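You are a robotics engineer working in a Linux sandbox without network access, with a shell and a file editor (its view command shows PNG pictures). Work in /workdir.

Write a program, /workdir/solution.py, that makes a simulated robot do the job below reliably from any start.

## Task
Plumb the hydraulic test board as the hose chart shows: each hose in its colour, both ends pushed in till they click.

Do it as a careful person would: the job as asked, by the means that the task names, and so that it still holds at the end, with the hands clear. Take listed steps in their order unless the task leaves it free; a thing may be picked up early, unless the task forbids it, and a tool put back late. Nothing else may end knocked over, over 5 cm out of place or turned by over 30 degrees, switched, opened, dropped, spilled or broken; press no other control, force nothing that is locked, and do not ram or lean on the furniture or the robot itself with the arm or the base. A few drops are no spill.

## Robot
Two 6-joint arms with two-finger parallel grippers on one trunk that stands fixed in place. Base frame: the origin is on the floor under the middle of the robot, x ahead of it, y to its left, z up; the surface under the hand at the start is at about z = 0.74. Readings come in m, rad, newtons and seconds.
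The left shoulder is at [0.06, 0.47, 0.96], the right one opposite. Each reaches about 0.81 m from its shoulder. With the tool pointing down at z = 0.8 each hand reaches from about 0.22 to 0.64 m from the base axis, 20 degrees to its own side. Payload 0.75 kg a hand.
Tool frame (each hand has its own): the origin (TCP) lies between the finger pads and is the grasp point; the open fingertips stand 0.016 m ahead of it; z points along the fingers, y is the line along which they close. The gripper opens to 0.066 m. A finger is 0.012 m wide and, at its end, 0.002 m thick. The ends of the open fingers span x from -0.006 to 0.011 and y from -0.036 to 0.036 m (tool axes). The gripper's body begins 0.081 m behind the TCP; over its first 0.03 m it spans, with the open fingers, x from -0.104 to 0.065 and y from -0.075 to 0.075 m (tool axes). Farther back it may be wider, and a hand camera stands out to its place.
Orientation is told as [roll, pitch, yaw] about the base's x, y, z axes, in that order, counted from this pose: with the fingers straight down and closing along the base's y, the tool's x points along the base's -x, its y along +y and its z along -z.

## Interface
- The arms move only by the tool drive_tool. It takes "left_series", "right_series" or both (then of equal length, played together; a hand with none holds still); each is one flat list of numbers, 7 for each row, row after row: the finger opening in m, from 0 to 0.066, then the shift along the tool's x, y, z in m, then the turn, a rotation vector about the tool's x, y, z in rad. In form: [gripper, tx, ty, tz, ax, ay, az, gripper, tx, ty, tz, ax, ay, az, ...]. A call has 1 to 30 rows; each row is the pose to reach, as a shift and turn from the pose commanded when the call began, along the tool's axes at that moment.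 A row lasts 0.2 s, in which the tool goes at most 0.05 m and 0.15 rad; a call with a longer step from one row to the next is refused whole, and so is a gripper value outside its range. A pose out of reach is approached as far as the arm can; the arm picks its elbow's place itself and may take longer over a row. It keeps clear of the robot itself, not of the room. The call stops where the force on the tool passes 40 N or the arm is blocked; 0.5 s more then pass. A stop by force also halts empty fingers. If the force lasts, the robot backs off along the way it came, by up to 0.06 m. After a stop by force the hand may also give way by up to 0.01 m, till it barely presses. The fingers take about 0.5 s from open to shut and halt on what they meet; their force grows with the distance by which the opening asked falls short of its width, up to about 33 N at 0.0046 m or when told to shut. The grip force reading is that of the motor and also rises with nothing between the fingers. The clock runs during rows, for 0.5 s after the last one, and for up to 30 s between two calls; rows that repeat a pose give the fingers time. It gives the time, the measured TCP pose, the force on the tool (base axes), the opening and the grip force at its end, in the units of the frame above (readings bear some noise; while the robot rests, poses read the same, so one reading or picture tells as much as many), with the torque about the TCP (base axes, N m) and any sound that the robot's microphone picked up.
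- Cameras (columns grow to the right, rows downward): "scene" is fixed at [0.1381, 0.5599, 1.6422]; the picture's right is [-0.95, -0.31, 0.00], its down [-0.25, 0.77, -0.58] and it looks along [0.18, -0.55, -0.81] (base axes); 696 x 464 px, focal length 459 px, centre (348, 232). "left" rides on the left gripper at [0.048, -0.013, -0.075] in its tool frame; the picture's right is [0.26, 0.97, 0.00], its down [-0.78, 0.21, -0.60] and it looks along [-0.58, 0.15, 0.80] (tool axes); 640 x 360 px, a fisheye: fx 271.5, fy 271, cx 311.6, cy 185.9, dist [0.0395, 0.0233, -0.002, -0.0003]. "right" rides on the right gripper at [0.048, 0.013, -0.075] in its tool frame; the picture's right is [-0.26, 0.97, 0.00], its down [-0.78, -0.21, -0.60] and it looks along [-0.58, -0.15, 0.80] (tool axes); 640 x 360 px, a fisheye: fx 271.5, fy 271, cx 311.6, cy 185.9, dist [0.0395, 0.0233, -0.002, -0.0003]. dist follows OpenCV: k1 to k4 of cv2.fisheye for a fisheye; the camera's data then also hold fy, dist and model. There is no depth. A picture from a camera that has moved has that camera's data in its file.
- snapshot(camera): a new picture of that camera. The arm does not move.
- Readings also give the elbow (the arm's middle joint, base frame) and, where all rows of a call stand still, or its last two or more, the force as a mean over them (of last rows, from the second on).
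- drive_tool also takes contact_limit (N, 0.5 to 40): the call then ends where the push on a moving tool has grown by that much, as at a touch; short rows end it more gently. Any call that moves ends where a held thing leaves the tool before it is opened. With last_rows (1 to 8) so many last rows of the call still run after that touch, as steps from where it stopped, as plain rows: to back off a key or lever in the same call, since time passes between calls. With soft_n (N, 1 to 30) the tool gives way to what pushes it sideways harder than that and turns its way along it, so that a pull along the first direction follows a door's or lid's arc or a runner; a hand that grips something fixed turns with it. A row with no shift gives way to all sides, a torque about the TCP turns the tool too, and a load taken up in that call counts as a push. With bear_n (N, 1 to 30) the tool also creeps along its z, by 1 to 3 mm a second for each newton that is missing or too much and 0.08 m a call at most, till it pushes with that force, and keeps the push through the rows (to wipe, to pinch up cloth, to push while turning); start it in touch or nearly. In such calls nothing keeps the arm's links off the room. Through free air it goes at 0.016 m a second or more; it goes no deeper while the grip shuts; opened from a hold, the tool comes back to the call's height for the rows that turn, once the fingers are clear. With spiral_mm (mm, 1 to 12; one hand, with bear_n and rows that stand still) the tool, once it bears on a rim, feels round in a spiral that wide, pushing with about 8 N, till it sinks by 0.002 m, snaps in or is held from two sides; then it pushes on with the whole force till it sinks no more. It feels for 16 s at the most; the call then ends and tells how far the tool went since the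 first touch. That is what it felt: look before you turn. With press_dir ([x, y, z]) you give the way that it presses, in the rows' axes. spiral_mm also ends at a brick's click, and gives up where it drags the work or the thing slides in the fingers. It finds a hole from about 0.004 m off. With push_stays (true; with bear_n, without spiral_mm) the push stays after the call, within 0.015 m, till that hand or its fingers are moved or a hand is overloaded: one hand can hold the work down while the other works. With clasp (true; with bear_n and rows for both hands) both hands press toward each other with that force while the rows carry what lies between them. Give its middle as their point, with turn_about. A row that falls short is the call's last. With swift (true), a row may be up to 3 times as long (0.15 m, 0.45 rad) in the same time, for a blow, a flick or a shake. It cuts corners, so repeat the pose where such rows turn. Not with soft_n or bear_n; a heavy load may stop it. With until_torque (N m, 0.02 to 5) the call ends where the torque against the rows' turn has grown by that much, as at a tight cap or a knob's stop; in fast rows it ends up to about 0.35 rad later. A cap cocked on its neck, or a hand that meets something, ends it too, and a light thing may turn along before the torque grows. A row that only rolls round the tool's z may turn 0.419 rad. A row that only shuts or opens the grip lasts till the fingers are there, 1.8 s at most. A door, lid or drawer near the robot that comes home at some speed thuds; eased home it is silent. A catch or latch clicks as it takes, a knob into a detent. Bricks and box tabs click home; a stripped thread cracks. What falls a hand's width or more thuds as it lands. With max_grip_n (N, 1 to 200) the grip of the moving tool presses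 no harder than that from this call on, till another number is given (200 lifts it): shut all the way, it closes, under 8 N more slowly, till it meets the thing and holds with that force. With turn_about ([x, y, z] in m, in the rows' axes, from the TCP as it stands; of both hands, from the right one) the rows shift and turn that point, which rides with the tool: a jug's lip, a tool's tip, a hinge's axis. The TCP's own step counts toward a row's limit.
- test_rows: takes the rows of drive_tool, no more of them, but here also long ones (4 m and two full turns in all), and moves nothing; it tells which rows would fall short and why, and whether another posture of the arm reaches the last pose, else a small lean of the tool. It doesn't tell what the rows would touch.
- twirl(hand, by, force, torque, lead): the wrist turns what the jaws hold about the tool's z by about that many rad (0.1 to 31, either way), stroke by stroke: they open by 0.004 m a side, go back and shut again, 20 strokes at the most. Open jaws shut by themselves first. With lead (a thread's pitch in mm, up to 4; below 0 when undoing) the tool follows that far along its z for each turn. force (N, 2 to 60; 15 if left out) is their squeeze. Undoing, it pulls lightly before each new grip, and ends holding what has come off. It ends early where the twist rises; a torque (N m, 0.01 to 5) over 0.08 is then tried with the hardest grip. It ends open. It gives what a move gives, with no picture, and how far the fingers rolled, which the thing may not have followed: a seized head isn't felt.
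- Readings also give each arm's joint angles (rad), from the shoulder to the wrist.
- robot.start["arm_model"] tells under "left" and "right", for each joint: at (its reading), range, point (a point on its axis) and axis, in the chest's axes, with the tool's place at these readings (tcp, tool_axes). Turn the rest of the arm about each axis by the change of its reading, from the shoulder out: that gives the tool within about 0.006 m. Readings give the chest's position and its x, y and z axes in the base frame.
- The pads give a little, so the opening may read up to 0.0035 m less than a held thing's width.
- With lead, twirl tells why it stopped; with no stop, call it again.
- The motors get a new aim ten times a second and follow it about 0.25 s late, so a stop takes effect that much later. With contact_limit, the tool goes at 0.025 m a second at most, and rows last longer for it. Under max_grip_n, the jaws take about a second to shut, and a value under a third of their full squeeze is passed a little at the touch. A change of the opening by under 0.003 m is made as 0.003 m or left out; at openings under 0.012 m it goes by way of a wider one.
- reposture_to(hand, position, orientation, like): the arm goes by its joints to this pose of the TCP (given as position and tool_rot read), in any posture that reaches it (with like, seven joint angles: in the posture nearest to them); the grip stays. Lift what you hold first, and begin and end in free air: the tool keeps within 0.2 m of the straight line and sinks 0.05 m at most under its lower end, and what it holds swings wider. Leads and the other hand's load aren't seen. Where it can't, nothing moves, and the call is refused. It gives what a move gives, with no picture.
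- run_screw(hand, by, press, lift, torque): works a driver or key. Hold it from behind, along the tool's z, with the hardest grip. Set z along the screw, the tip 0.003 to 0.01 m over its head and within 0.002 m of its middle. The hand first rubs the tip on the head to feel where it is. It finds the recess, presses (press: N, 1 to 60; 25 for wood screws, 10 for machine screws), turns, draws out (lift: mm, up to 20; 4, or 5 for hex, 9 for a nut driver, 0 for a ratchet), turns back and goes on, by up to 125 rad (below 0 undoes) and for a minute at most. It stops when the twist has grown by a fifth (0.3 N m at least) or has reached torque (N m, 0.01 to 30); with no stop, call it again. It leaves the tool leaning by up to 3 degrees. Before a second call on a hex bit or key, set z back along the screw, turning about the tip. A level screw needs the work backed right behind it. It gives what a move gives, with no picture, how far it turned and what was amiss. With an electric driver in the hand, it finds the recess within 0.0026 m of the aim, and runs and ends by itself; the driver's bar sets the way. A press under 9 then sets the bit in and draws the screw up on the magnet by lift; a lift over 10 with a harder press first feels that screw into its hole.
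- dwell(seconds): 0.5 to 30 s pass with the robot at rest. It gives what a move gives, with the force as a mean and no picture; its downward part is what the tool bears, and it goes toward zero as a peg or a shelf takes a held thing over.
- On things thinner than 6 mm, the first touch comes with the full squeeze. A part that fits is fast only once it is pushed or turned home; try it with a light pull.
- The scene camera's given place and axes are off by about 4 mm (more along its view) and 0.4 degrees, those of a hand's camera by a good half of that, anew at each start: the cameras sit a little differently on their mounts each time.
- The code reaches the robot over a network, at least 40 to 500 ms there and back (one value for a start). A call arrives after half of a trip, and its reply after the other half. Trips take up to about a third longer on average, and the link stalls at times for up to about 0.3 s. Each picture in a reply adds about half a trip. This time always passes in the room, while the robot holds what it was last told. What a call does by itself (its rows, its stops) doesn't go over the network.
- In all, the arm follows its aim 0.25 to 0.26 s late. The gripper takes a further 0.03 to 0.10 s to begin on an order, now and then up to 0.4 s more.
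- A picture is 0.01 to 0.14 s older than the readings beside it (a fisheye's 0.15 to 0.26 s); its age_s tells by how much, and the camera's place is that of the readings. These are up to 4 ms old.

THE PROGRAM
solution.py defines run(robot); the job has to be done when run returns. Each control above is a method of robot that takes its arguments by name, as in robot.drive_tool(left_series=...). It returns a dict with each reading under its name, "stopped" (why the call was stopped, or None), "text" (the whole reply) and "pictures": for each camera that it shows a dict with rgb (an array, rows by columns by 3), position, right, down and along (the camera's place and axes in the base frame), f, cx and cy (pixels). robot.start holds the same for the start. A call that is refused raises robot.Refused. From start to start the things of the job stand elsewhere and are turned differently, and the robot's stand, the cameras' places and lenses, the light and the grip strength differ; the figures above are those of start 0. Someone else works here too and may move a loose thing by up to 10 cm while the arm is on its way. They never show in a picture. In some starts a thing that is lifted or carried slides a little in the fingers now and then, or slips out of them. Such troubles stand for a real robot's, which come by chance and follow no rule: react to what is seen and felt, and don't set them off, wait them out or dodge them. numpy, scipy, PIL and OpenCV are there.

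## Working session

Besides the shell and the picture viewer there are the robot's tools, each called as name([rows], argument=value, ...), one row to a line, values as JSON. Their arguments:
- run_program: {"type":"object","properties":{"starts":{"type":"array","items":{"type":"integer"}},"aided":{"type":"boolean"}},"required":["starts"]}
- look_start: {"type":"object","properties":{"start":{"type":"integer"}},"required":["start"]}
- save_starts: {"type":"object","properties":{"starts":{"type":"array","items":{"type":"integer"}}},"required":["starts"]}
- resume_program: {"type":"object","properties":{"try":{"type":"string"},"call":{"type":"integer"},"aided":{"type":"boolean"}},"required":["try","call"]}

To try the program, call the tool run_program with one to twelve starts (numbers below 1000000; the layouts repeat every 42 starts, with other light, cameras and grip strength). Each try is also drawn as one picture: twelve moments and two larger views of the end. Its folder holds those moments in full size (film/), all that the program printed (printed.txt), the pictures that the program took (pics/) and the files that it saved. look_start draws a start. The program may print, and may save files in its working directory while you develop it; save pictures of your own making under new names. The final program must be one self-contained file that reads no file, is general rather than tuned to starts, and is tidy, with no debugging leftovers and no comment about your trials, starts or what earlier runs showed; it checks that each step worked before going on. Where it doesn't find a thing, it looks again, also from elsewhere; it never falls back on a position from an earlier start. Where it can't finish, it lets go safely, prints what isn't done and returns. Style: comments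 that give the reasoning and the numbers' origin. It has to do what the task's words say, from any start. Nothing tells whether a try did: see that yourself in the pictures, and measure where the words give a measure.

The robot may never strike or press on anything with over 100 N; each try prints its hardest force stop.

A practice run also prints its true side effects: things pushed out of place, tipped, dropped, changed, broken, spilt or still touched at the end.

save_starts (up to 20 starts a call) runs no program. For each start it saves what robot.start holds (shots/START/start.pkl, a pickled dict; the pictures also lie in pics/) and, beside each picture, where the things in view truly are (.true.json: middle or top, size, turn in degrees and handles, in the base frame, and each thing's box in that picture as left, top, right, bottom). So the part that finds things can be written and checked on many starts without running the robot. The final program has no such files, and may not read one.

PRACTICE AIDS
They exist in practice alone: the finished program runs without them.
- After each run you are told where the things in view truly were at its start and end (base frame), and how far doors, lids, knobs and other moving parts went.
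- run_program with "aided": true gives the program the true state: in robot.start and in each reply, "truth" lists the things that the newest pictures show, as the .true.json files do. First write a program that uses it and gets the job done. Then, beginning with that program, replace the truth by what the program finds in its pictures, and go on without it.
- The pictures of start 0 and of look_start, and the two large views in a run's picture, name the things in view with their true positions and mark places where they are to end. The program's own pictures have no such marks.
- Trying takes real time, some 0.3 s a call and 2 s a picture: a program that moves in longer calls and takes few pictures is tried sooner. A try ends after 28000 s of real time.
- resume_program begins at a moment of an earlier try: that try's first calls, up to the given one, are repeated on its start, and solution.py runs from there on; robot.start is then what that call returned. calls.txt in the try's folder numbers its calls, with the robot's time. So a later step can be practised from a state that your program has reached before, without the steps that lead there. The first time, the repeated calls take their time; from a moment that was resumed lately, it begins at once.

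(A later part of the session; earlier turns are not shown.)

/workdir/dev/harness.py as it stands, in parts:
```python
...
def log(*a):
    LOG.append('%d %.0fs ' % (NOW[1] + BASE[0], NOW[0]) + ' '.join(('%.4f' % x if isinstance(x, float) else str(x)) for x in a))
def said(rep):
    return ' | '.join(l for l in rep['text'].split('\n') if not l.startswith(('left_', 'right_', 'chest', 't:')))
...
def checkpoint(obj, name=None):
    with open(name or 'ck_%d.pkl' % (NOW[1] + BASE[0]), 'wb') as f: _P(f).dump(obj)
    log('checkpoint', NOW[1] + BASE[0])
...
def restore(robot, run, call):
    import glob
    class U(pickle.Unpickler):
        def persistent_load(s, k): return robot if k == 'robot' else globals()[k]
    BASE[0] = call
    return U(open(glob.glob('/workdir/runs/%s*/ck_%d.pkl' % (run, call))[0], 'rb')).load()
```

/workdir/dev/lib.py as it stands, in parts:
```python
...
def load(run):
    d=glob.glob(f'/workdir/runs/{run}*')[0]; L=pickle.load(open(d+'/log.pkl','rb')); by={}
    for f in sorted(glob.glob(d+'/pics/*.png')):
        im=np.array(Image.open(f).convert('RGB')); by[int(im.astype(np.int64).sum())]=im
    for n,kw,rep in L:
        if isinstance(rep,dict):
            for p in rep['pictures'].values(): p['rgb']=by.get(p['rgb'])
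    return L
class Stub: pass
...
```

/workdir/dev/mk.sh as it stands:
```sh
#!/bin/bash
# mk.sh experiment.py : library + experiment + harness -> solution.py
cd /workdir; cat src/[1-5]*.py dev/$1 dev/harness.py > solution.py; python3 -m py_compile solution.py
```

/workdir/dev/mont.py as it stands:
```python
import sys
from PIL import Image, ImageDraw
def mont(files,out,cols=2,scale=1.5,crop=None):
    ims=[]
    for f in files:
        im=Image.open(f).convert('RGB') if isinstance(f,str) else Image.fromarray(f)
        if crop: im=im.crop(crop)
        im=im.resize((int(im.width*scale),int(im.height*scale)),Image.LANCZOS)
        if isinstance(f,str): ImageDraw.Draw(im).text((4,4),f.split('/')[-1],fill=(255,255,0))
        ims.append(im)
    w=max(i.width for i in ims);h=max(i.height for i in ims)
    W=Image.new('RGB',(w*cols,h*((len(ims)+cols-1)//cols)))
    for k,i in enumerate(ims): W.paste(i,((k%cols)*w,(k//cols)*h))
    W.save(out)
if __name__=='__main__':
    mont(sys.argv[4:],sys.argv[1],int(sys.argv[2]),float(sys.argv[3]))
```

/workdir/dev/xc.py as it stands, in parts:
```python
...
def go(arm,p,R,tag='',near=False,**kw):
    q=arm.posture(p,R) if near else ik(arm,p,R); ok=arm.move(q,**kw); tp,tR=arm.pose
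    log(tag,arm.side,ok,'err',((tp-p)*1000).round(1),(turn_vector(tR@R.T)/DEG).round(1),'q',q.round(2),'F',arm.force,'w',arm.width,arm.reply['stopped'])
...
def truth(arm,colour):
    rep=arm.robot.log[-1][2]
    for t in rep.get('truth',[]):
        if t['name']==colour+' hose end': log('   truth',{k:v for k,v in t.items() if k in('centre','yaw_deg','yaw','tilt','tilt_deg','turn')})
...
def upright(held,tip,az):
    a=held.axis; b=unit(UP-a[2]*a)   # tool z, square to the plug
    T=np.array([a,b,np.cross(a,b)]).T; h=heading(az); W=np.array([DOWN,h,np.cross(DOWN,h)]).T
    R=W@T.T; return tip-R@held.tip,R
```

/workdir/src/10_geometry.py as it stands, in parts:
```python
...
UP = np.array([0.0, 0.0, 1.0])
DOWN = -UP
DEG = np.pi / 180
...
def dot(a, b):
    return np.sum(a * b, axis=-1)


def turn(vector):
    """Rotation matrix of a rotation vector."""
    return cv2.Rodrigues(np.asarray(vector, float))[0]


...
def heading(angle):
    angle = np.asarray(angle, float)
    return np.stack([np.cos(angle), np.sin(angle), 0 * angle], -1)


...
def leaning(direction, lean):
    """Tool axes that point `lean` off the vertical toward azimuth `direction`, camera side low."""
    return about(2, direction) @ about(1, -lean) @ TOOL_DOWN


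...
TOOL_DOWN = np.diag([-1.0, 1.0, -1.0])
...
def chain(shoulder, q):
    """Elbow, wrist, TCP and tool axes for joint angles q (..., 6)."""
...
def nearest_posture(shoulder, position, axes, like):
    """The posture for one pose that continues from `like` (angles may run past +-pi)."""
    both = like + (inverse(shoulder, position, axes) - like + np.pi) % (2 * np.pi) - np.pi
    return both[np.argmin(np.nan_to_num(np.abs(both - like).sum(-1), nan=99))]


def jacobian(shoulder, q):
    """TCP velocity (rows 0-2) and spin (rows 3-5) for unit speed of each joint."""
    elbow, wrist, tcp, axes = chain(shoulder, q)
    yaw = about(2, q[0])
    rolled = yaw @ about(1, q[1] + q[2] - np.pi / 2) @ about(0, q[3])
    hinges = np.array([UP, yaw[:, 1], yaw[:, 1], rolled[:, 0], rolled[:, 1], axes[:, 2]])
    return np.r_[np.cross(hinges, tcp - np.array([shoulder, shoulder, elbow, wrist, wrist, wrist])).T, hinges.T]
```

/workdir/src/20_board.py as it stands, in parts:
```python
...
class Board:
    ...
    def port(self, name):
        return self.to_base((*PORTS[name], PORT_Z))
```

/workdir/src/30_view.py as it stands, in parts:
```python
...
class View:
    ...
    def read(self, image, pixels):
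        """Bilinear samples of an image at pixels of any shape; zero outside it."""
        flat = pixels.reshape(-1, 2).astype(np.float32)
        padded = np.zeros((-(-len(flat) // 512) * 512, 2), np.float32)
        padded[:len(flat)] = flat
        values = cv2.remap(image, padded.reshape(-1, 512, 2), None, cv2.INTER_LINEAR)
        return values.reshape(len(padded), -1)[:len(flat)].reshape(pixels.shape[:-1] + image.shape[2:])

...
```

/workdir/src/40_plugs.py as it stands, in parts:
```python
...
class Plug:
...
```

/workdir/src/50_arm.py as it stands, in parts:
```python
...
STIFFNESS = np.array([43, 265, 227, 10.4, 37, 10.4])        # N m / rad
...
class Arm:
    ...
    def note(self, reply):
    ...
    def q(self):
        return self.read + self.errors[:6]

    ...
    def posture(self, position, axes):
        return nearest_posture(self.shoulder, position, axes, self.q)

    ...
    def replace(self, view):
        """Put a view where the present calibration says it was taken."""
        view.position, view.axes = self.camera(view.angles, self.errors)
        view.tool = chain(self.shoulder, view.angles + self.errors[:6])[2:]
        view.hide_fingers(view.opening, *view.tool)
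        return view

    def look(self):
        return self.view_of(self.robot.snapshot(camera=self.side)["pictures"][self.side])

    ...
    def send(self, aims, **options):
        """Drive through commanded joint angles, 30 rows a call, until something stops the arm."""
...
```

View /workdir/v/a.png

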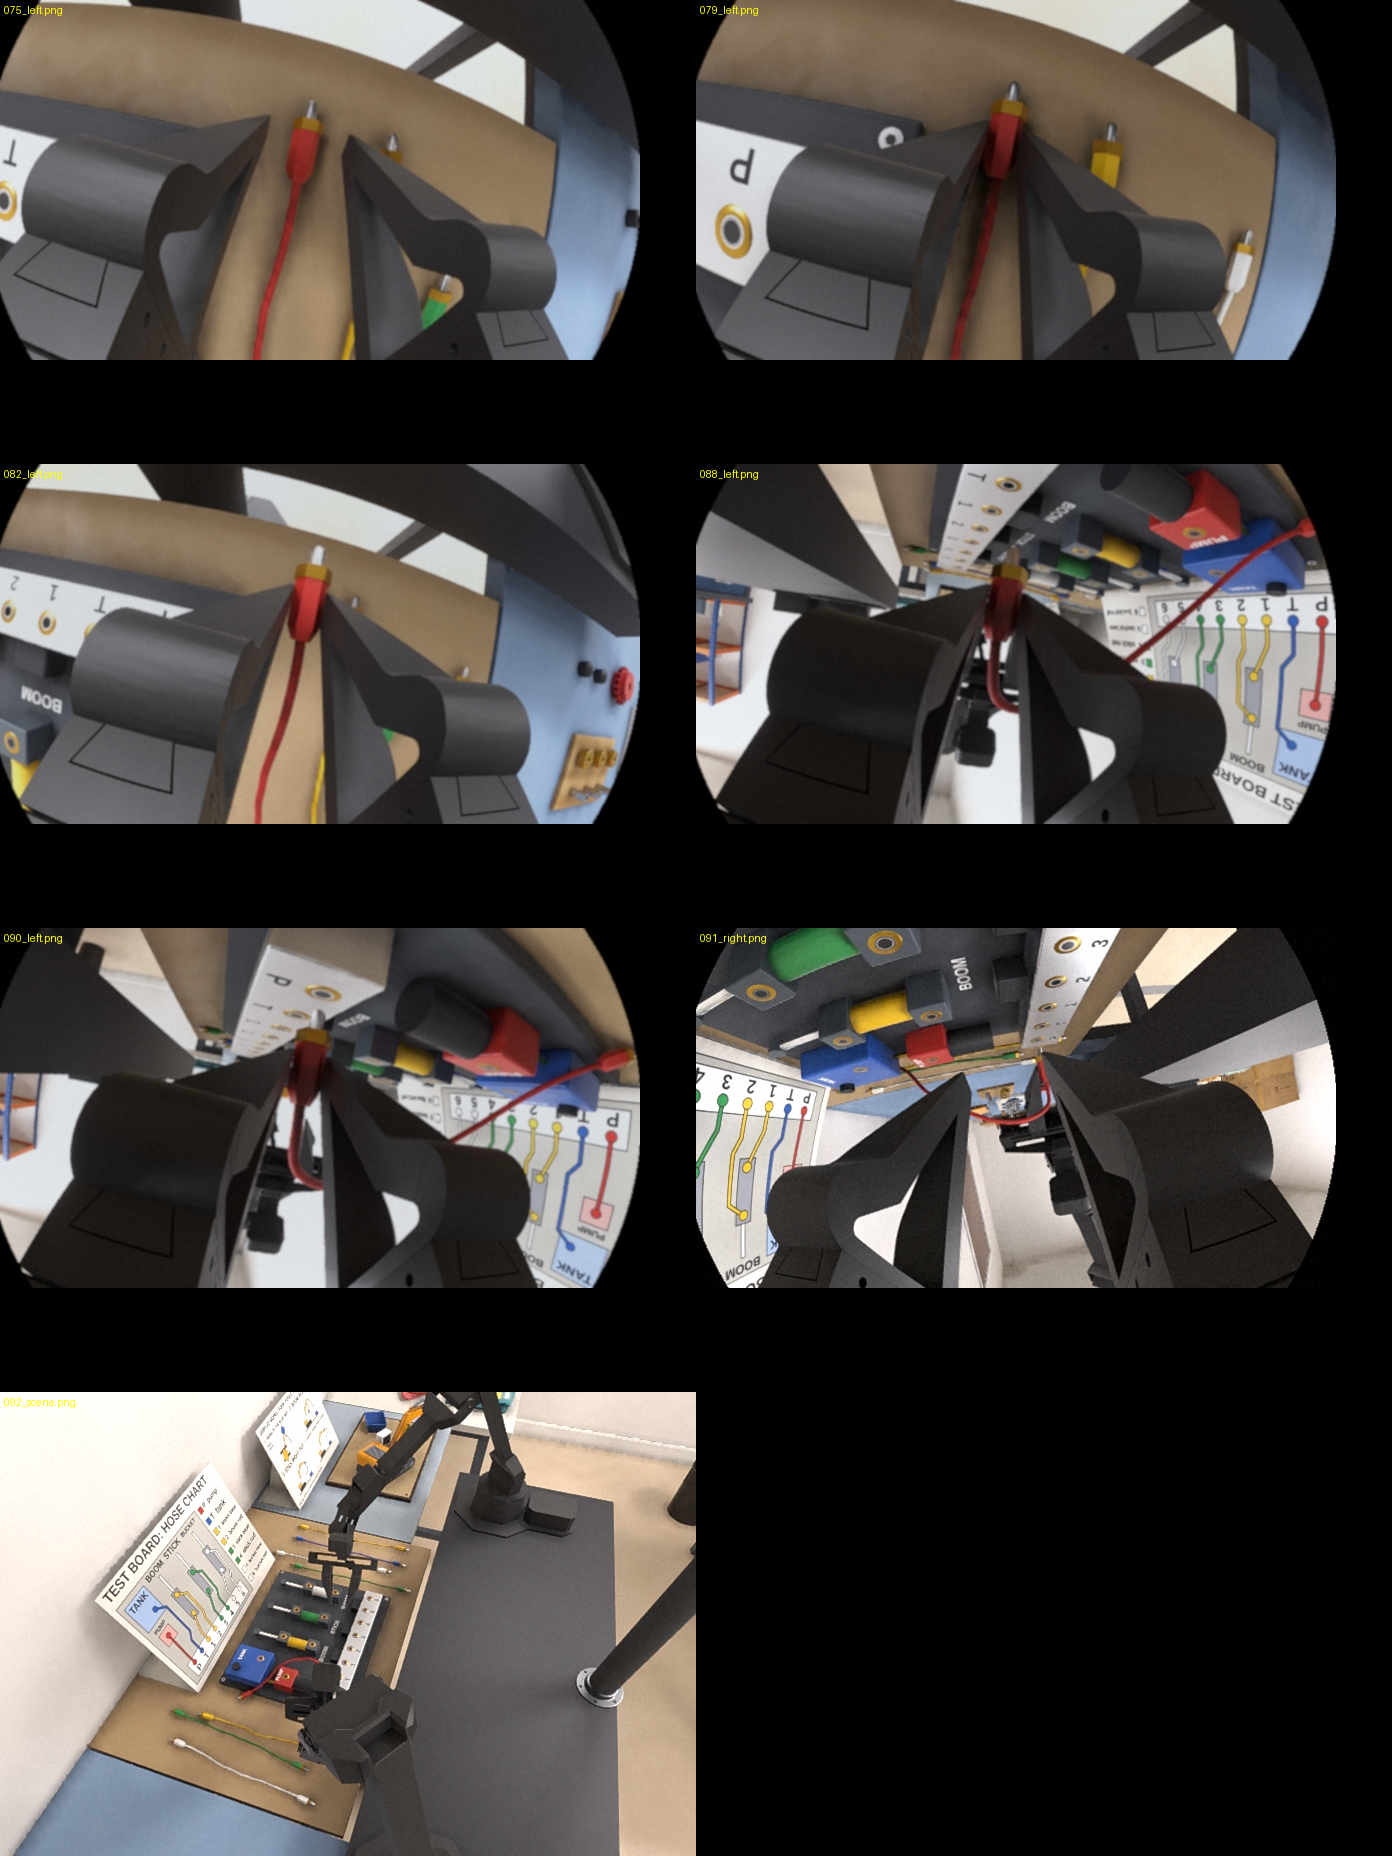

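```bash
cd /workdir; cat > dev/x3.py <<'E'
def st(L,held,port,tag=''):
    p,R=L.pose; tip=p+R@held.tip; ax=R@held.axis; pc,Rc=chain(L.shoulder,L.command+L.errors[:6]+L.sag)[2:]
    log(tag,'tip',((tip-port)*1000).round(1),'ax',(ax[:2]/DEG).round(1),'cmd',((pc+Rc@held.tip-port)*1000).round(1),'F',L.force,'T',L.reply[L.side+'_torque'],'dq',((L.command-L.read)*1000).round(0),'w',L.width,said(L.reply)[:300].replace("left joints allow a turn about the tool's z of",''))
def run(robot):
    arms,b,held=restore(robot,'009',68); L,Rr=arms
    held=Plug([0.0215,-0.0005,0.028],[np.sin(54*DEG),0,np.cos(54*DEG)]); port=b.port('P')
    go(Rr,[0.36,-0.01,0.82],leaning(110*DEG,65*DEG),'watch',opening=0.066)
    go(L,*upright(held,port+0.025*UP,-80*DEG),'up',near=True,pace=0.012)
    go(L,*upright(held,port+0.004*UP,-80*DEG),'hover',near=True,pace=0.008); st(L,held,port)
    L.look(); truth(L,'red'); Rr.look()
    for k in range(1,11):
        _,_,p,R=chain(L.shoulder,L.command)
        L.send(np.tile(nearest_posture(L.shoulder,p+0.004*DOWN,R,L.command),(3,1))); st(L,held,port)
        if k in (2,5,10): L.look(); truth(L,'red'); Rr.look()
        if 'click' in L.reply['text']: break
    L.look(); truth(L,'red'); Rr.look()
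    checkpoint((arms,b,held))
E
cat dev/xc.py dev/x3.py > dev/x.py; dev/mk.sh x.py
```

```text
(no output)
```

resume_program(try="runs/009_start0", call=68, aided=true)

```text
start 0: the program ran to its end; ended at 185 s after 23 calls; force stops 0; side effects: hose red a is still touched; picture: runs/010_start0/film.png
truly, at the start (base frame, m): red hose middle [0.396, 0.22, 0.743]; red hose end middle [0.249, 0.219, 0.746], turned -89.0 degrees; red hose end middle [0.542, 0.225, 0.746], turned -89.0 degrees; blue hose middle [0.411, -0.287, 0.743]; blue hose end middle [0.265, -0.282, 0.746], turned -91.0 degrees; blue hose end middle [0.558, -0.289, 0.746], turned -91.0 degrees; yellow hose middle [0.399, 0.265, 0.743]; yellow hose end middle [0.253, 0.259, 0.746], turned -89.0 degrees; yellow hose end middle [0.546, 0.267, 0.746], turned -88.0 degrees; yellow hose middle [0.416, -0.337, 0.743]; yellow hose end middle [0.27, -0.341, 0.746], turned -89.0 degrees; yellow hose end middle [0.562, -0.337, 0.746], turned -89.0 degrees; green hose middle [0.461, 0.29, 0.743]; green hose end middle [0.315, 0.306, 0.746], turned -96.0 degrees; green hose end middle [0.606, 0.278, 0.746], turned -96.0 degrees; green hose middle [0.379, -0.196, 0.743]
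truly, at the end (base frame, m): red hose middle [0.393, 0.126, 0.797]; red hose end middle [0.302, 0.136, 0.793], turned -117.0 degrees; red hose end middle [0.486, 0.208, 0.748], turned -39.0 degrees; blue hose middle [0.411, -0.287, 0.743]; blue hose end middle [0.265, -0.282, 0.746], turned -91.0 degrees; blue hose end middle [0.558, -0.289, 0.746], turned -91.0 degrees; yellow hose middle [0.399, 0.265, 0.743]; yellow hose end middle [0.546, 0.267, 0.746], turned -88.0 degrees; yellow hose middle [0.416, -0.337, 0.743]; yellow hose end middle [0.27, -0.341, 0.746], turned -89.0 degrees; yellow hose end middle [0.562, -0.337, 0.746], turned -89.0 degrees; green hose middle [0.461, 0.29, 0.743]; green hose end middle [0.315, 0.306, 0.746], turned -96.0 degrees; green hose end middle [0.606, 0.278, 0.746], turned -96.0 degrees; green hose middle [0.379, -0.196, 0.743]; green hose end middle [0.233, -0.199, 0.746], turned -89.0 degrees
```

```bash
cd /workdir; cat runs/010_start0/log.txt; python3 dev/mont.py v/a.png 2 1 $(ls runs/010_start0/pics/*.png | tail -8)
```

```text
69 161s watch right True err [-1.2 -1.3 -0.6] [-0.1 -0.   0. ] q [ 0.68  0.81  1.58  1.48  1.04 -2.29] F [-8.7 -6.5  5.3] w 0.0661 None
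70 162s up left True err [1.3 0.9 2.2] [-0.4 -0.3 -0.1] q [-0.63  0.28  2.47  1.07 -0.69 -0.44] F [-0.1  1.  -9. ] w 0.0121 None
71 164s hover left True err [-0.  -1.   0.6] [-0.2  0.2 -0. ] q [-0.63  0.36  2.46  0.99 -0.73 -0.33] F [-3.4  2.1  5.6] w 0.0121 None
71 164s  tip [-0.1 -1.2  4.6] ax [-0.2 -0.2] cmd [-0.8 -2.1  1.5] F [-3.4  2.1  5.6] T [0.34, 0.05, 0.0] dq [-4. -2. -9. -6. -6.  6.] w 0.0121 : [3.316, -2.618]
72 164s    truth {'centre': [0.299, 0.147, 0.803], 'yaw': -139.0, 'tilt': 1}
72 164s    truth {'centre': [0.486, 0.201, 0.75], 'yaw': -20.0, 'tilt': 62}
74 167s  tip [-0.5 -1.6  1.7] ax [-0.2 -0.4] cmd [-1.1 -2.2 -2.3] F [-2.9  3.1  6. ] T [0.32, 0.01, -0.01] dq [-4.  0. -9. -9. -5.  8.] w 0.0121 : [3.316, -2.618]
75 168s  tip [ 1.  -1.4 -1. ] ax [-0.1 -0.7] cmd [-1.4 -2.3 -6.1] F [-3.9  5.7  9.7] T [0.42, 0.08, -0.01] dq [-9.  2. -8. -8. -3.  8.] w 0.0121 : [3.316, -2.618]
76 168s    truth {'centre': [0.3, 0.147, 0.797], 'yaw': -139.0, 'tilt': 1}
76 168s    truth {'centre': [0.486, 0.201, 0.75], 'yaw': -20.0, 'tilt': 62}
78 171s  tip [ 1.2 -2.3 -2.2] ax [-0.1 -1.1] cmd [-1.6 -2.4 -9.9] F [-6.1  7.7 14.3] T [0.48, 0.12, -0.07] dq [-9.  8. -9. -9.  1. 12.] w 0.0121 : [3.316, -2.793]
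79 172s  tip [ 1.5 -3.1 -4.5] ax [-0.  -1.5] cmd [ -1.9  -2.6 -13.7] F [-6.4  8.9 16.4] T [0.47, 0.14, -0.08] dq [-10.   9. -11.  -5.   7.   7.] w 0.0121 : [3.316, -2.793]
80 174s  tip [ 1.6 -4.7 -5.2] ax [-0. -2.] cmd [ -2.2  -2.7 -17.6] F [-8.6 10.5 20.7] T [0.4, 0.16, -0.11] dq [-10.  16.  -9. -11.  10.  15.] w 0.0121 : [3.316, -2.793]
81 174s    truth {'centre': [0.3, 0.145, 0.793], 'yaw': -138.0, 'tilt': 7}
81 174s    truth {'centre': [0.486, 0.201, 0.75], 'yaw': -21.0, 'tilt': 62}
83 176s  tip [ 2.3 -7.6 -6.6] ax [ 0.2 -2.5] cmd [ -2.4  -2.8 -21.4] F [-9.1  9.2 23.8] T [0.32, 0.15, -0.15] dq [ -7.  18.  -5. -11.  13.  16.] w 0.0121 : [3.316, -2.793]
84 178s  tip [  2.7 -10.3  -8. ] ax [ 0.6 -3. ] cmd [ -2.7  -2.9 -25.2] F [-8.8  8.4 25.3] T [0.33, 0.14, -0.14] dq [-3. 21. -2. -8. 17. 12.] w 0.0121 : [3.142, -2.793]
85 179s  tip [  2.8 -11.8  -9.4] ax [ 0.8 -3.4] cmd [ -2.9  -3.  -29. ] F [-8.   7.3 28.4] T [0.28, 0.11, -0.11] dq [-2. 26. -2. -9. 19. 11.] w 0.0121 : [3.142, -2.793]
86 181s  tip [  3.5 -14.4 -11.3] ax [ 1.2 -3.8] cmd [ -3.2  -3.1 -32.9] F [-6.6  3.6 27.7] T [0.26, 0.09, -0.04] dq [ 2. 27.  2. -7. 22.  8.] w 0.0119 : [3.142, -2.793]
87 182s  tip [  4.  -16.6 -15.8] ax [ 1.3 -3.8] cmd [ -3.4  -3.2 -36.7] F [-3.4 -0.8 23.1] T [0.37, 0.06, 0.02] dq [ 8. 23.  8.  1. 20.  4.] w 0.0106 : [3.142, -2.793]
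88 182s    truth {'centre': [0.302, 0.136, 0.793], 'yaw': -117.0, 'tilt': 39}
88 182s    truth {'centre': [0.486, 0.208, 0.748], 'yaw': -39.0, 'tilt': 77}
90 182s    truth {'centre': [0.302, 0.136, 0.793], 'yaw': -117.0, 'tilt': 40}
90 182s    truth {'centre': [0.486, 0.208, 0.748], 'yaw': -39.0, 'tilt': 77}
91 182s checkpoint 91
91 182s real 46 cpu 0
```

View /workdir/v/a.png

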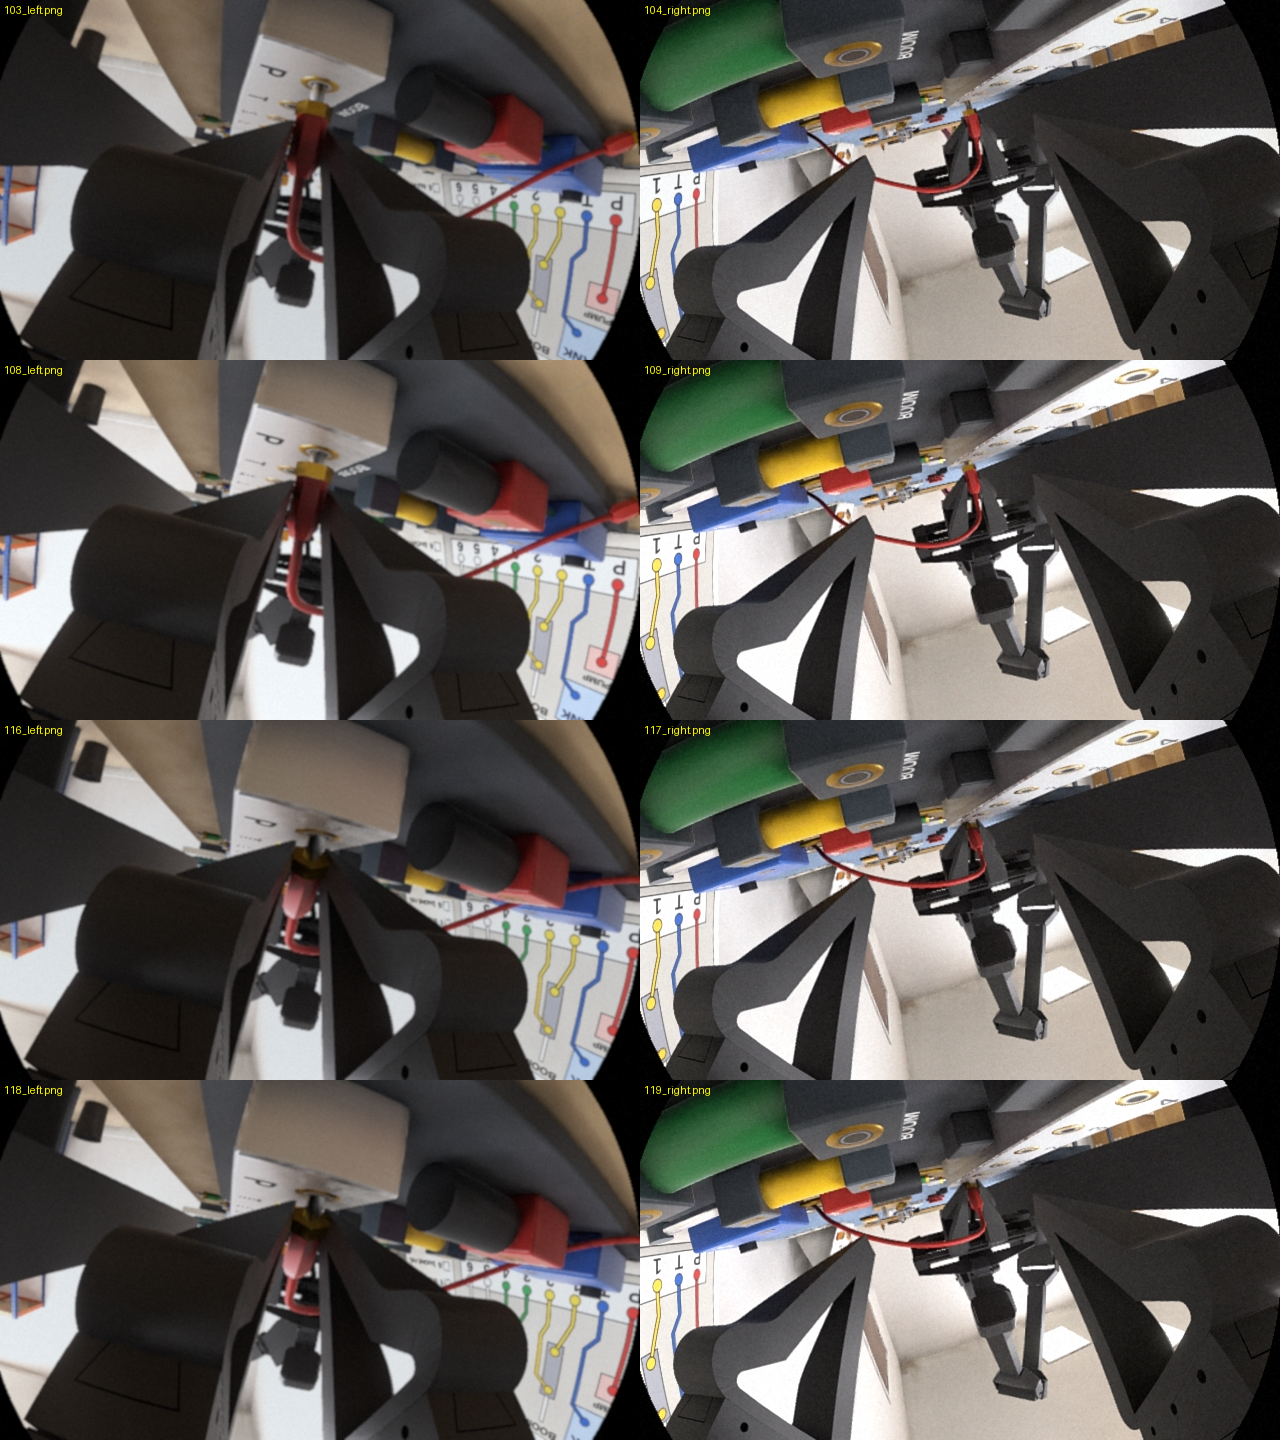

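```bash
cd /workdir/dev; cat > t.py <<'E'
from lib import *
# replay commanded poses from rows, regress motor torque on lag
def series(run,cmd0=None):
    L=load(run); r=Stub(); r.start=load('008')[0][2]; arms={s:Arm(r,s) for s in ('left','right')}; out=[]
    cmd=cmd0 or {s:chain(a.shoulder,a.command)[2:] for s,a in arms.items()}
    for n,kw,rep in L[1:]:
        if n=='reposture_to': cmd[kw['hand']]=(np.array(kw['position']),Rotation.from_euler('xyz',kw['orientation']).as_matrix()@TOOL_DOWN)
        if n=='drive_tool':
            for s,a in arms.items():
                if s+'_series' in kw:
                    row=np.array(kw[s+'_series'][-7:]); p,R=cmd[s]; cmd[s]=(p+R@row[1:4],R@turn(row[4:])); a.note(rep)
                    qc=nearest_posture(a.shoulder,*cmd[s],a.read); tau=jacobian(a.shoulder,a.read).T@np.r_[a.force,rep[s+'_torque']]
                    out.append((s,a.read.copy(),qc-a.read,tau))
    return out,cmd
o,c=series('008'); o2,c=series('009',c); o3,c=series('010',c)
for s in ('left','right'):
    D=[x for x in o+o2+o3 if x[0]==s]; q=np.array([x[1] for x in D]); dq=np.array([x[2] for x in D]); T=np.array([x[3] for x in D])
    e,w,t,_=chain(np.zeros(3),q); h=heading(q[:,0]); re,rw,rt=[dot(x,h) for x in (e,w,t)]
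    for j in range(6):
        A=np.c_[-T[:,j],np.ones(len(T))]
        if j==1: A=np.c_[A,re-0.18,rw-0.45]
        if j==2: A=np.c_[A,rw-re-0.28]
        k=np.linalg.lstsq(A,dq[:,j],rcond=None)[0]; print(s,j,'K %.1f'%(1/k[0]),(k[1:]*1000).round(1),'res %.1f'%(1000*np.std(A@k-dq[:,j])),'tau',np.percentile(T[:,j],[15,85]).round(2))
for x in o3: print(x[0],(x[2]*1000).round(1),x[3].round(2))
E
python3 t.py
```

```text
left 0 K 791.6 [-1.8] res 4.2 tau [-0.77  0.27]
left 1 K 254.9 [-17.9  95.7 -52.2] res 6.5 tau [-5.43  1.83]
left 2 K 486.9 [-4.5  5. ] res 3.2 tau [-2.87  2.92]
left 3 K 268.9 [-3.5] res 5.0 tau [-0.22  0.45]
left 4 K 417.8 [0.2] res 7.3 tau [-2.65  1.57]
left 5 K -314.3 [3.5] res 6.7 tau [-0.06  0.07]
right 0 K 4540.0 [-0.9] res 4.3 tau [-1.27  0.76]
right 1 K 120.8 [-16.1  27.7  -6.1] res 9.5 tau [-0.89  1.16]
right 2 K 450.0 [ -7.4 -10.8] res 5.0 tau [-3.31  3.29]
right 3 K 286.5 [1.7] res 5.6 tau [-0.77  0.31]
right 4 K -1063.8 [0.2] res 5.0 tau [-1.95  2.29]
right 5 K 112.3 [-2.3] res 5.5 tau [-0.08  0.04]
right [ -0.6  -2.2 -19.9   6.5   6.2  -0.8] [ 1.79 -1.27  1.89 -0.83  1.64 -0.07]
left [ -8.7 -25.8 -11.8  -4.4   9.8  -4.6] [ 0.2   3.33  2.28  0.31  1.16 -0.05]
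left [-3.8 -2.  -8.8 -5.5 -6.   6.3] [-0.48 -1.38  0.56  0.3  -0.39  0.04]
left [-4.3  0.4 -8.9 -8.9 -5.   8.4] [-0.08 -1.54  0.51  0.23 -0.34  0.07]
left [-8.6  1.8 -8.4 -8.5 -2.7  7.6] [ 0.3  -2.53  0.74  0.21 -0.54  0.04]
left [-9.4  7.6 -9.4 -9.4  0.9 11.7] [ 0.09 -3.81  1.    0.4  -1.04  0.06]
left [ -9.9   9.2 -10.7  -4.5   6.8   7.2] [ 0.31 -4.46  0.98  0.37 -1.27  0.05]
left [-10.2  15.7  -9.3 -11.5  10.   15.2] [ 0.03 -5.76  1.14  0.53 -1.92  0.03]
left [ -6.9  18.1  -4.7 -10.8  13.2  15.6] [-0.52 -7.1   0.32  0.58 -2.7   0.04]
left [-3.3 20.9 -2.  -8.  17.3 11.8] [-0.65 -7.82 -0.25  0.53 -3.05  0.04]
left [-1.7 26.  -1.8 -9.  19.2 11.3] [-0.67 -9.29 -1.41  0.35 -3.75  0.04]
left [ 1.8 27.4  2.2 -6.8 22.4  7.6] [-1.15 -9.58 -2.55  0.22 -4.06  0.01]
left [ 7.6 23.4  7.6  0.6 20.2  4.4] [-1.26 -8.56 -3.52 -0.   -3.62  0.03]
```

```bash
cd /workdir; sed -i 's/^STIFFNESS = .*/STIFFNESS = np.array([70, 265, 250, 45, 130, 45])           # N m \/ rad/' src/50_arm.py
python3 - <<'E'
s=open('/workdir/dev/x3.py').read()
open('/workdir/dev/xc.py','a').write(s[:s.index('def run')])
E
cat > dev/x3.py <<'E'
def run(robot):
    arms,b,held=restore(robot,'009',68); L,Rr=arms
    held=Plug([0.0215,-0.0005,0.028],[np.sin(54*DEG),0,np.cos(54*DEG)]); port=b.port('P')+[-0.001,0.0015,0]
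    go(L,*upright(held,port+0.025*UP,-80*DEG),'up',near=True,pace=0.012)
    go(L,*upright(held,port+0.003*UP,-80*DEG),'hover',near=True,pace=0.008); st(L,held,port)
    L.look(); truth(L,'red')
    base=L.command-L.posture(*upright(held,port+0.003*UP,-80*DEG)); fix=np.zeros(3)
    for k,F in enumerate((0,3,6,9,12,15,18,21,24,27,30)):
        p,R=L.pose; tip=p+R@held.tip-port
        if k: fix[:2]-=0.5*tip[:2]
        z=max(min(tip[2]-0.001,0),-0.009)
        q=L.posture(*upright(held,port+z*UP+fix,-80*DEG)); J=jacobian(L.shoulder,q); f=F*DOWN
        aim=q+base+J.T@np.r_[f,np.cross(R@held.tip,f)]/STIFFNESS
        L.send(np.linspace(L.command,aim,3)[[1,2,2]]); st(L,held,port,'F=%d'%F)
        L.look(); truth(L,'red')
        if 'click' in L.reply['text']: break
    checkpoint((arms,b,held))
E
cat dev/xc.py dev/x3.py > dev/x.py; dev/mk.sh x.py
```

```text
(no output)
```

resume_program(try="runs/009_start0", call=68, aided=true)

```text
start 0: the program ran to its end; ended at 186 s after 25 calls; force stops 0; side effects: hose red a is still touched; picture: runs/011_start0/film.png
truly, at the start (base frame, m): red hose middle [0.396, 0.22, 0.743]; red hose end middle [0.249, 0.219, 0.746], turned -89.0 degrees; red hose end middle [0.542, 0.225, 0.746], turned -89.0 degrees; blue hose middle [0.411, -0.287, 0.743]; blue hose end middle [0.265, -0.282, 0.746], turned -91.0 degrees; blue hose end middle [0.558, -0.289, 0.746], turned -91.0 degrees; yellow hose middle [0.399, 0.265, 0.743]; yellow hose end middle [0.253, 0.259, 0.746], turned -89.0 degrees; yellow hose end middle [0.546, 0.267, 0.746], turned -88.0 degrees; yellow hose middle [0.416, -0.337, 0.743]; yellow hose end middle [0.27, -0.341, 0.746], turned -89.0 degrees; yellow hose end middle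 [0.562, -0.337, 0.746], turned -89.0 degrees; green hose middle [0.461, 0.29, 0.743]; green hose end middle [0.315, 0.306, 0.746], turned -96.0 degrees; green hose end middle [0.606, 0.278, 0.746], turned -96.0 degrees; green hose middle [0.379, -0.196, 0.743]
truly, at the end (base frame, m): red hose middle [0.385, 0.147, 0.817]; red hose end middle [0.299, 0.149, 0.793], turned -136.0 degrees; red hose end middle [0.486, 0.201, 0.75], turned -21.0 degrees; blue hose middle [0.411, -0.287, 0.743]; blue hose end middle [0.265, -0.282, 0.746], turned -91.0 degrees; blue hose end middle [0.558, -0.289, 0.746], turned -91.0 degrees; yellow hose middle [0.399, 0.265, 0.743]; yellow hose end middle [0.546, 0.267, 0.746], turned -88.0 degrees; yellow hose middle [0.416, -0.337, 0.743]; yellow hose end middle [0.27, -0.341, 0.746], turned -89.0 degrees; yellow hose end middle [0.562, -0.337, 0.746], turned -89.0 degrees; green hose middle [0.461, 0.29, 0.743]; green hose end middle [0.315, 0.306, 0.746], turned -96.0 degrees; green hose end middle [0.606, 0.278, 0.746], turned -96.0 degrees; green hose middle [0.379, -0.196, 0.743]; green hose end middle [0.233, -0.199, 0.746], turned -89.0 degrees
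```

```bash
cd /workdir; grep -v "0.48[0-9], 0.20" runs/011_start0/log.txt
```

```text
69 160s up left True err [ 0.9 -1.3  2.1] [-0.4 -0.3 -0.1] q [-0.63  0.27  2.47  1.06 -0.69 -0.43] F [-0.7  0.5 -9.7] w 0.0121 None
70 162s hover left True err [-1.7 -1.1 -0.9] [-0.4  0.3 -0.5] q [-0.63  0.36  2.47  0.98 -0.74 -0.32] F [-4.5  2.6  6.7] w 0.0121 None
70 162s  tip [-2.  -1.3  2.1] ax [-0.3 -0.4] cmd [-1.1 -1.7 -0.1] F [-4.5  2.6  6.7] T [0.38, 0.03, -0.03] dq [-1. -9. -8. -8.  2.  2.] w 0.0121 : [3.316, -2.618]
71 162s    truth {'centre': [0.296, 0.148, 0.8], 'yaw': -139.0, 'tilt': 1}
72 164s F=0 tip [-1.7 -1.7  0.2] ax [-0.3 -0.4] cmd [-1.1 -1.7 -3.1] F [-4.5  2.   7. ] T [0.36, 0.07, -0.01] dq [ -1.  -6.  -7. -12.   1.   7.] w 0.0121 : [3.316, -2.618]
73 164s    truth {'centre': [0.296, 0.148, 0.798], 'yaw': -139.0, 'tilt': 1}
74 166s F=3 tip [-0.2 -1.5 -0.2] ax [-0.  -0.4] cmd [-1.7  0.7 -6.8] F [-4.3  1.8  3.6] T [-0.41, -0.01, 0.06] dq [ 3.  0. -6.  2.  2. -1.] w 0.0121 : [3.316, -2.618]
75 166s    truth {'centre': [0.298, 0.148, 0.798], 'yaw': -139.0, 'tilt': 1}
76 168s F=6 tip [ 0.3 -1.3 -0.7] ax [-0.  -0.3] cmd [ -3.1   3.1 -10.1] F [-4.4  1.6  6.9] T [-0.34, -0.06, 0.07] dq [ 2.  4.  0. -5.  4.  4.] w 0.0121 : [3.316, -2.618]
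77 168s    truth {'centre': [0.298, 0.148, 0.797], 'yaw': -139.0, 'tilt': 1}
78 170s F=9 tip [ 1.6 -1.6 -1.1] ax [ 0.3 -0.3] cmd [ -4.8   5.1 -13.2] F [-0.6 -0.6  8.2] T [-0.51, -0.1, -0.03] dq [ 3.  7.  5.  2.  7. -2.] w 0.0121 : [3.316, -2.618]
79 170s    truth {'centre': [0.3, 0.148, 0.797], 'yaw': -139.0, 'tilt': 2}
80 173s F=12 tip [ 1.7 -1.3 -2.7] ax [ 0.4 -0.2] cmd [ -7.2   7.3 -16.7] F [ 1.2 -4.1  9. ] T [-0.34, -0.09, 0.17] dq [ 3.  8. 11.  4.  9. -4.] w 0.0121 : [3.316, -2.618]
81 173s    truth {'centre': [0.3, 0.148, 0.796], 'yaw': -139.0, 'tilt': 2}
82 175s F=15 tip [ 1.7 -1.3 -3.7] ax [ 0.5 -0.3] cmd [ -9.6   9.6 -20.4] F [ 3.8 -6.9  8.2] T [-0.32, -0.18, 0.19] dq [ 3. 10. 15.  9. 15. -7.] w 0.0121 : [3.316, -2.618]
83 175s    truth {'centre': [0.3, 0.148, 0.795], 'yaw': -138.0, 'tilt': 2}
84 177s F=18 tip [ 1.9 -1.4 -4.3] ax [ 0.4 -0.3] cmd [-12.1  11.7 -24.3] F [ 7.6 -7.4 11.5] T [-0.19, -0.09, 0.03] dq [ 3. 17. 20. 10. 14. -1.] w 0.0121 : [3.316, -2.793]
85 177s    truth {'centre': [0.299, 0.148, 0.794], 'yaw': -138.0, 'tilt': 3}
86 179s F=21 tip [ 1.7 -0.9 -4.9] ax [ 0.7 -0.3] cmd [-14.4  13.8 -27.7] F [ 6.3 -7.6 19.5] T [0.13, -0.1, 0.03] dq [ 3. 22. 21. 16. 19. -7.] w 0.0121 : [1.745, -2.793]
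87 179s    truth {'centre': [0.299, 0.148, 0.794], 'yaw': -138.0, 'tilt': 3}
88 181s F=24 tip [ 1.6 -0.6 -5.2] ax [ 0.9 -0.4] cmd [-17.   15.9 -30.7] F [ 6.2 -7.2 23.5] T [0.13, -0.1, 0.06] dq [  0.  25.  25.  14.  26. -11.] w 0.0121 : [1.745, -2.793]
89 181s    truth {'centre': [0.299, 0.148, 0.793], 'yaw': -138.0, 'tilt': 4}
90 183s F=27 tip [ 1.8  0.6 -5.9] ax [ 0.5 -0.4] cmd [-19.5  17.8 -33.5] F [ 3.8 -7.1 18.7] T [-0.58, -0.19, 0.27] dq [-5. 28. 29.  9. 29. -2.] w 0.0121 : [1.571, -2.793]
91 183s    truth {'centre': [0.299, 0.149, 0.793], 'yaw': -136.0, 'tilt': 7}
92 185s F=30 tip [ 1.9  0.7 -6.1] ax [ 0.7 -0.5] cmd [-21.9  19.2 -36.6] F [ 4.4 -3.6 27.4] T [-0.47, -0.23, -0.1] dq [-7. 33. 28. 18. 35. -9.] w 0.0121 : [1.571, -2.793]
93 185s    truth {'centre': [0.299, 0.149, 0.793], 'yaw': -136.0, 'tilt': 7}
93 185s checkpoint 93
93 185s real 48 cpu 0
```

```bash
cd /workdir; python3 - <<'E'
import sys,glob; sys.path.insert(0,'dev')
from mont import mont
import numpy as np
from PIL import Image
fs=sorted(glob.glob('runs/011_start0/pics/*.png'))[-12:]
mont([(255*(np.array(Image.open(f).convert('RGB'))/255)**0.6).astype(np.uint8) for f in fs],'v/a.png',4,3.5,(265,50,365,170))
E
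```

```text
(no output)
```

View /workdir/v/a.png

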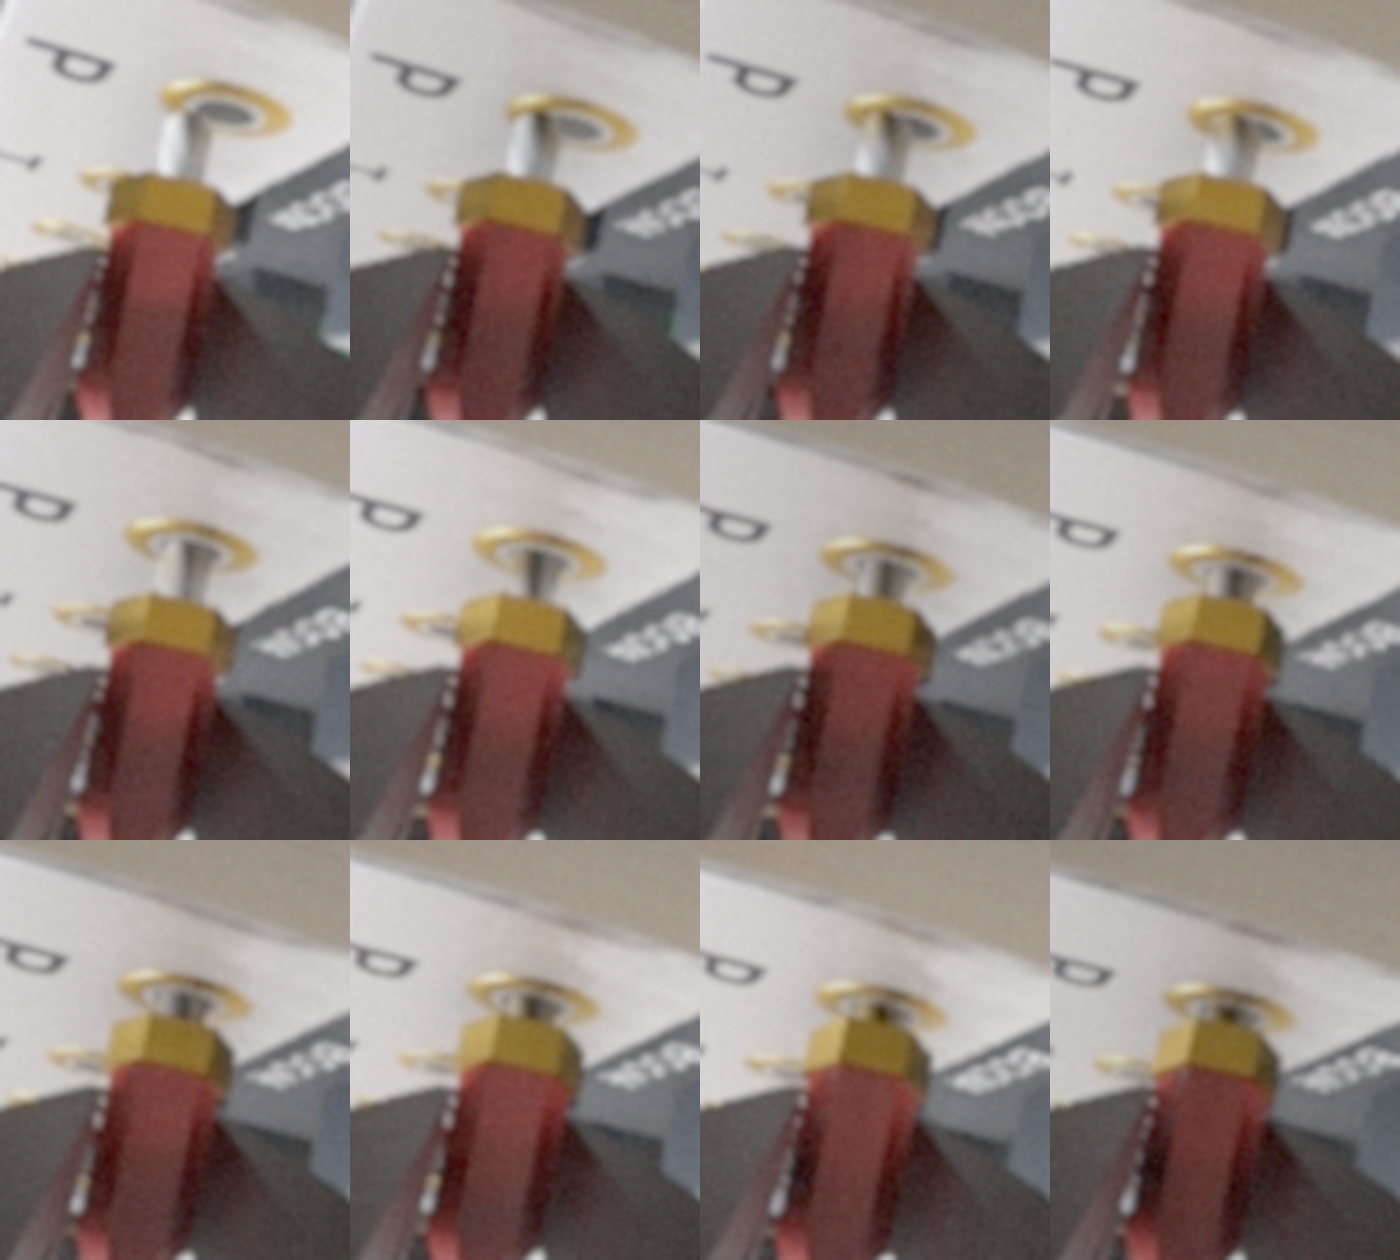

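```bash
cd /workdir; cat > dev/x3.py <<'E'
def run(robot):
    arms,b,held=restore(robot,'011',93); L,Rr=arms; port=b.port('P')+[0.0007,0,0]
    for k in range(1,8):
        _,_,p,R=chain(L.shoulder,L.command)
        L.send(np.tile(nearest_posture(L.shoulder,p+0.003*DOWN+[0.0005,-0.0005,0],R,L.command),(3,1))); st(L,held,port)
        L.look(); truth(L,'red')
        if 'click' in L.reply['text'] or L.reply['stopped']: break
    log(L.reply['text'])
    checkpoint((arms,b,held))
E
cat dev/xc.py dev/x3.py > dev/x.py; dev/mk.sh x.py
```

```text
(no output)
```

resume_program(try="runs/011_start0", call=93, aided=true)

```text
start 0: the program ran to its end; ended at 190 s after 4 calls; force stops 1, the hardest at 40 N; side effects: hose red a is still touched; picture: runs/012_start0/film.png
truly, at the start (base frame, m): red hose middle [0.396, 0.22, 0.743]; red hose end middle [0.249, 0.219, 0.746], turned -89.0 degrees; red hose end middle [0.542, 0.225, 0.746], turned -89.0 degrees; blue hose middle [0.411, -0.287, 0.743]; blue hose end middle [0.265, -0.282, 0.746], turned -91.0 degrees; blue hose end middle [0.558, -0.289, 0.746], turned -91.0 degrees; yellow hose middle [0.399, 0.265, 0.743]; yellow hose end middle [0.253, 0.259, 0.746], turned -89.0 degrees; yellow hose end middle [0.546, 0.267, 0.746], turned -88.0 degrees; yellow hose middle [0.416, -0.337, 0.743]; yellow hose end middle [0.27, -0.341, 0.746], turned -89.0 degrees; yellow hose end middle [0.562, -0.337, 0.746], turned -89.0 degrees; green hose middle [0.461, 0.29, 0.743]; green hose end middle [0.315, 0.306, 0.746], turned -96.0 degrees; green hose end middle [0.606, 0.278, 0.746], turned -96.0 degrees; green hose middle [0.379, -0.196, 0.743]
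truly, at the end (base frame, m): red hose middle [0.385, 0.149, 0.817]; red hose end middle [0.299, 0.149, 0.793], turned -134.0 degrees; red hose end middle [0.486, 0.201, 0.75], turned -20.0 degrees; blue hose middle [0.411, -0.287, 0.743]; blue hose end middle [0.265, -0.282, 0.746], turned -91.0 degrees; blue hose end middle [0.558, -0.289, 0.746], turned -91.0 degrees; yellow hose middle [0.399, 0.265, 0.743]; yellow hose end middle [0.546, 0.267, 0.746], turned -88.0 degrees; yellow hose middle [0.416, -0.337, 0.743]; yellow hose end middle [0.27, -0.341, 0.746], turned -89.0 degrees; yellow hose end middle [0.562, -0.337, 0.746], turned -89.0 degrees; green hose middle [0.461, 0.29, 0.743]; green hose end middle [0.315, 0.306, 0.746], turned -96.0 degrees; green hose end middle [0.606, 0.278, 0.746], turned -96.0 degrees; green hose middle [0.379, -0.196, 0.743]; green hose end middle [0.233, -0.199, 0.746], turned -89.0 degrees
```

```bash
cd /workdir; grep -v "0.48[0-9], 0.20" runs/012_start0/log.txt
```

```text
94 187s  tip [ 0.1  2.3 -6.5] ax [ 0.7 -0.5] cmd [-23.3  20.1 -39.5] F [-1.6  0.  35. ] T [-0.12, -0.11, -0.07] dq [-7. 46. 23. 14. 30. -2.] w 0.0121 : [1.571, -2.793]
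95 187s    truth {'centre': [0.299, 0.149, 0.793], 'yaw': -136.0, 'tilt': 8}
96 189s  tip [-0.2  2.8 -8.7] ax [ 0.7 -0.3] cmd [ -4.5   5.6 -16. ] F [-1.   0.1  1.4] T [0.41, 0.1, 0.13] dq [0. 0. 0. 0. 0. 0.] w 0.0121 : [3.316, -2.793] | stops so far: 1, the hardest at 40 N | stopped in row 3 (left hand): the force on the tool passed its limit at 40 N (the readings are from after the stop); the commanded pose is now the measured one
97 189s    truth {'centre': [0.299, 0.149, 0.793], 'yaw': -134.0, 'tilt': 9}
97 189s t: 189.2
left_position: [0.3201, 0.1721, 0.8099]
left_tool_rot: [-0.007, -0.97, -1.257]
left_ft_force: [-1.0, 0.1, 1.4]
left_mean force: [-1.56, 0.66, 39.96]
left_torque: [0.41, 0.1, 0.13]
left_gripper_width: 0.0121
left_grip_force: 33.3
left_joint angles: [0.588, 0.407, 0.0, 2.464, -0.834, -0.773, 0.246]
left_elbow: [0.2039, 0.3739, 1.2121]
right_position: [0.3537, -0.0354, 0.857]
right_tool_rot: [-0.105, -0.862, 1.815]
right_ft_force: [-0.6, -0.8, -0.1]
right_mean force: [-0.13, 0.02, 0.61]
right_torque: [0.04, 0.04, -0.08]
right_gripper_width: 0.0301
right_grip_force: 0.1
right_joint angles: [0.74, 0.518, 0.0, 1.803, 1.306, 0.689, -2.046]
right_elbow: [0.2079, -0.3349, 1.1909]
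left joints allow a turn about the tool's z of: [3.316, -2.793]
chest position: [-0.0001, 0.0001, 0.96]
chest axes: [[1.0, 0.0, 0.0], [0.0, 1.0, 0.0], [0.0, 0.0, 1.0]]
stops so far: 1, the hardest at 40 N
stopped in row 3 (left hand): the force on the tool passed its limit at 40 N (the readings are from after the stop); the commanded pose is now the measured one
97 189s checkpoint 97
97 189s real 8 cpu 0
```

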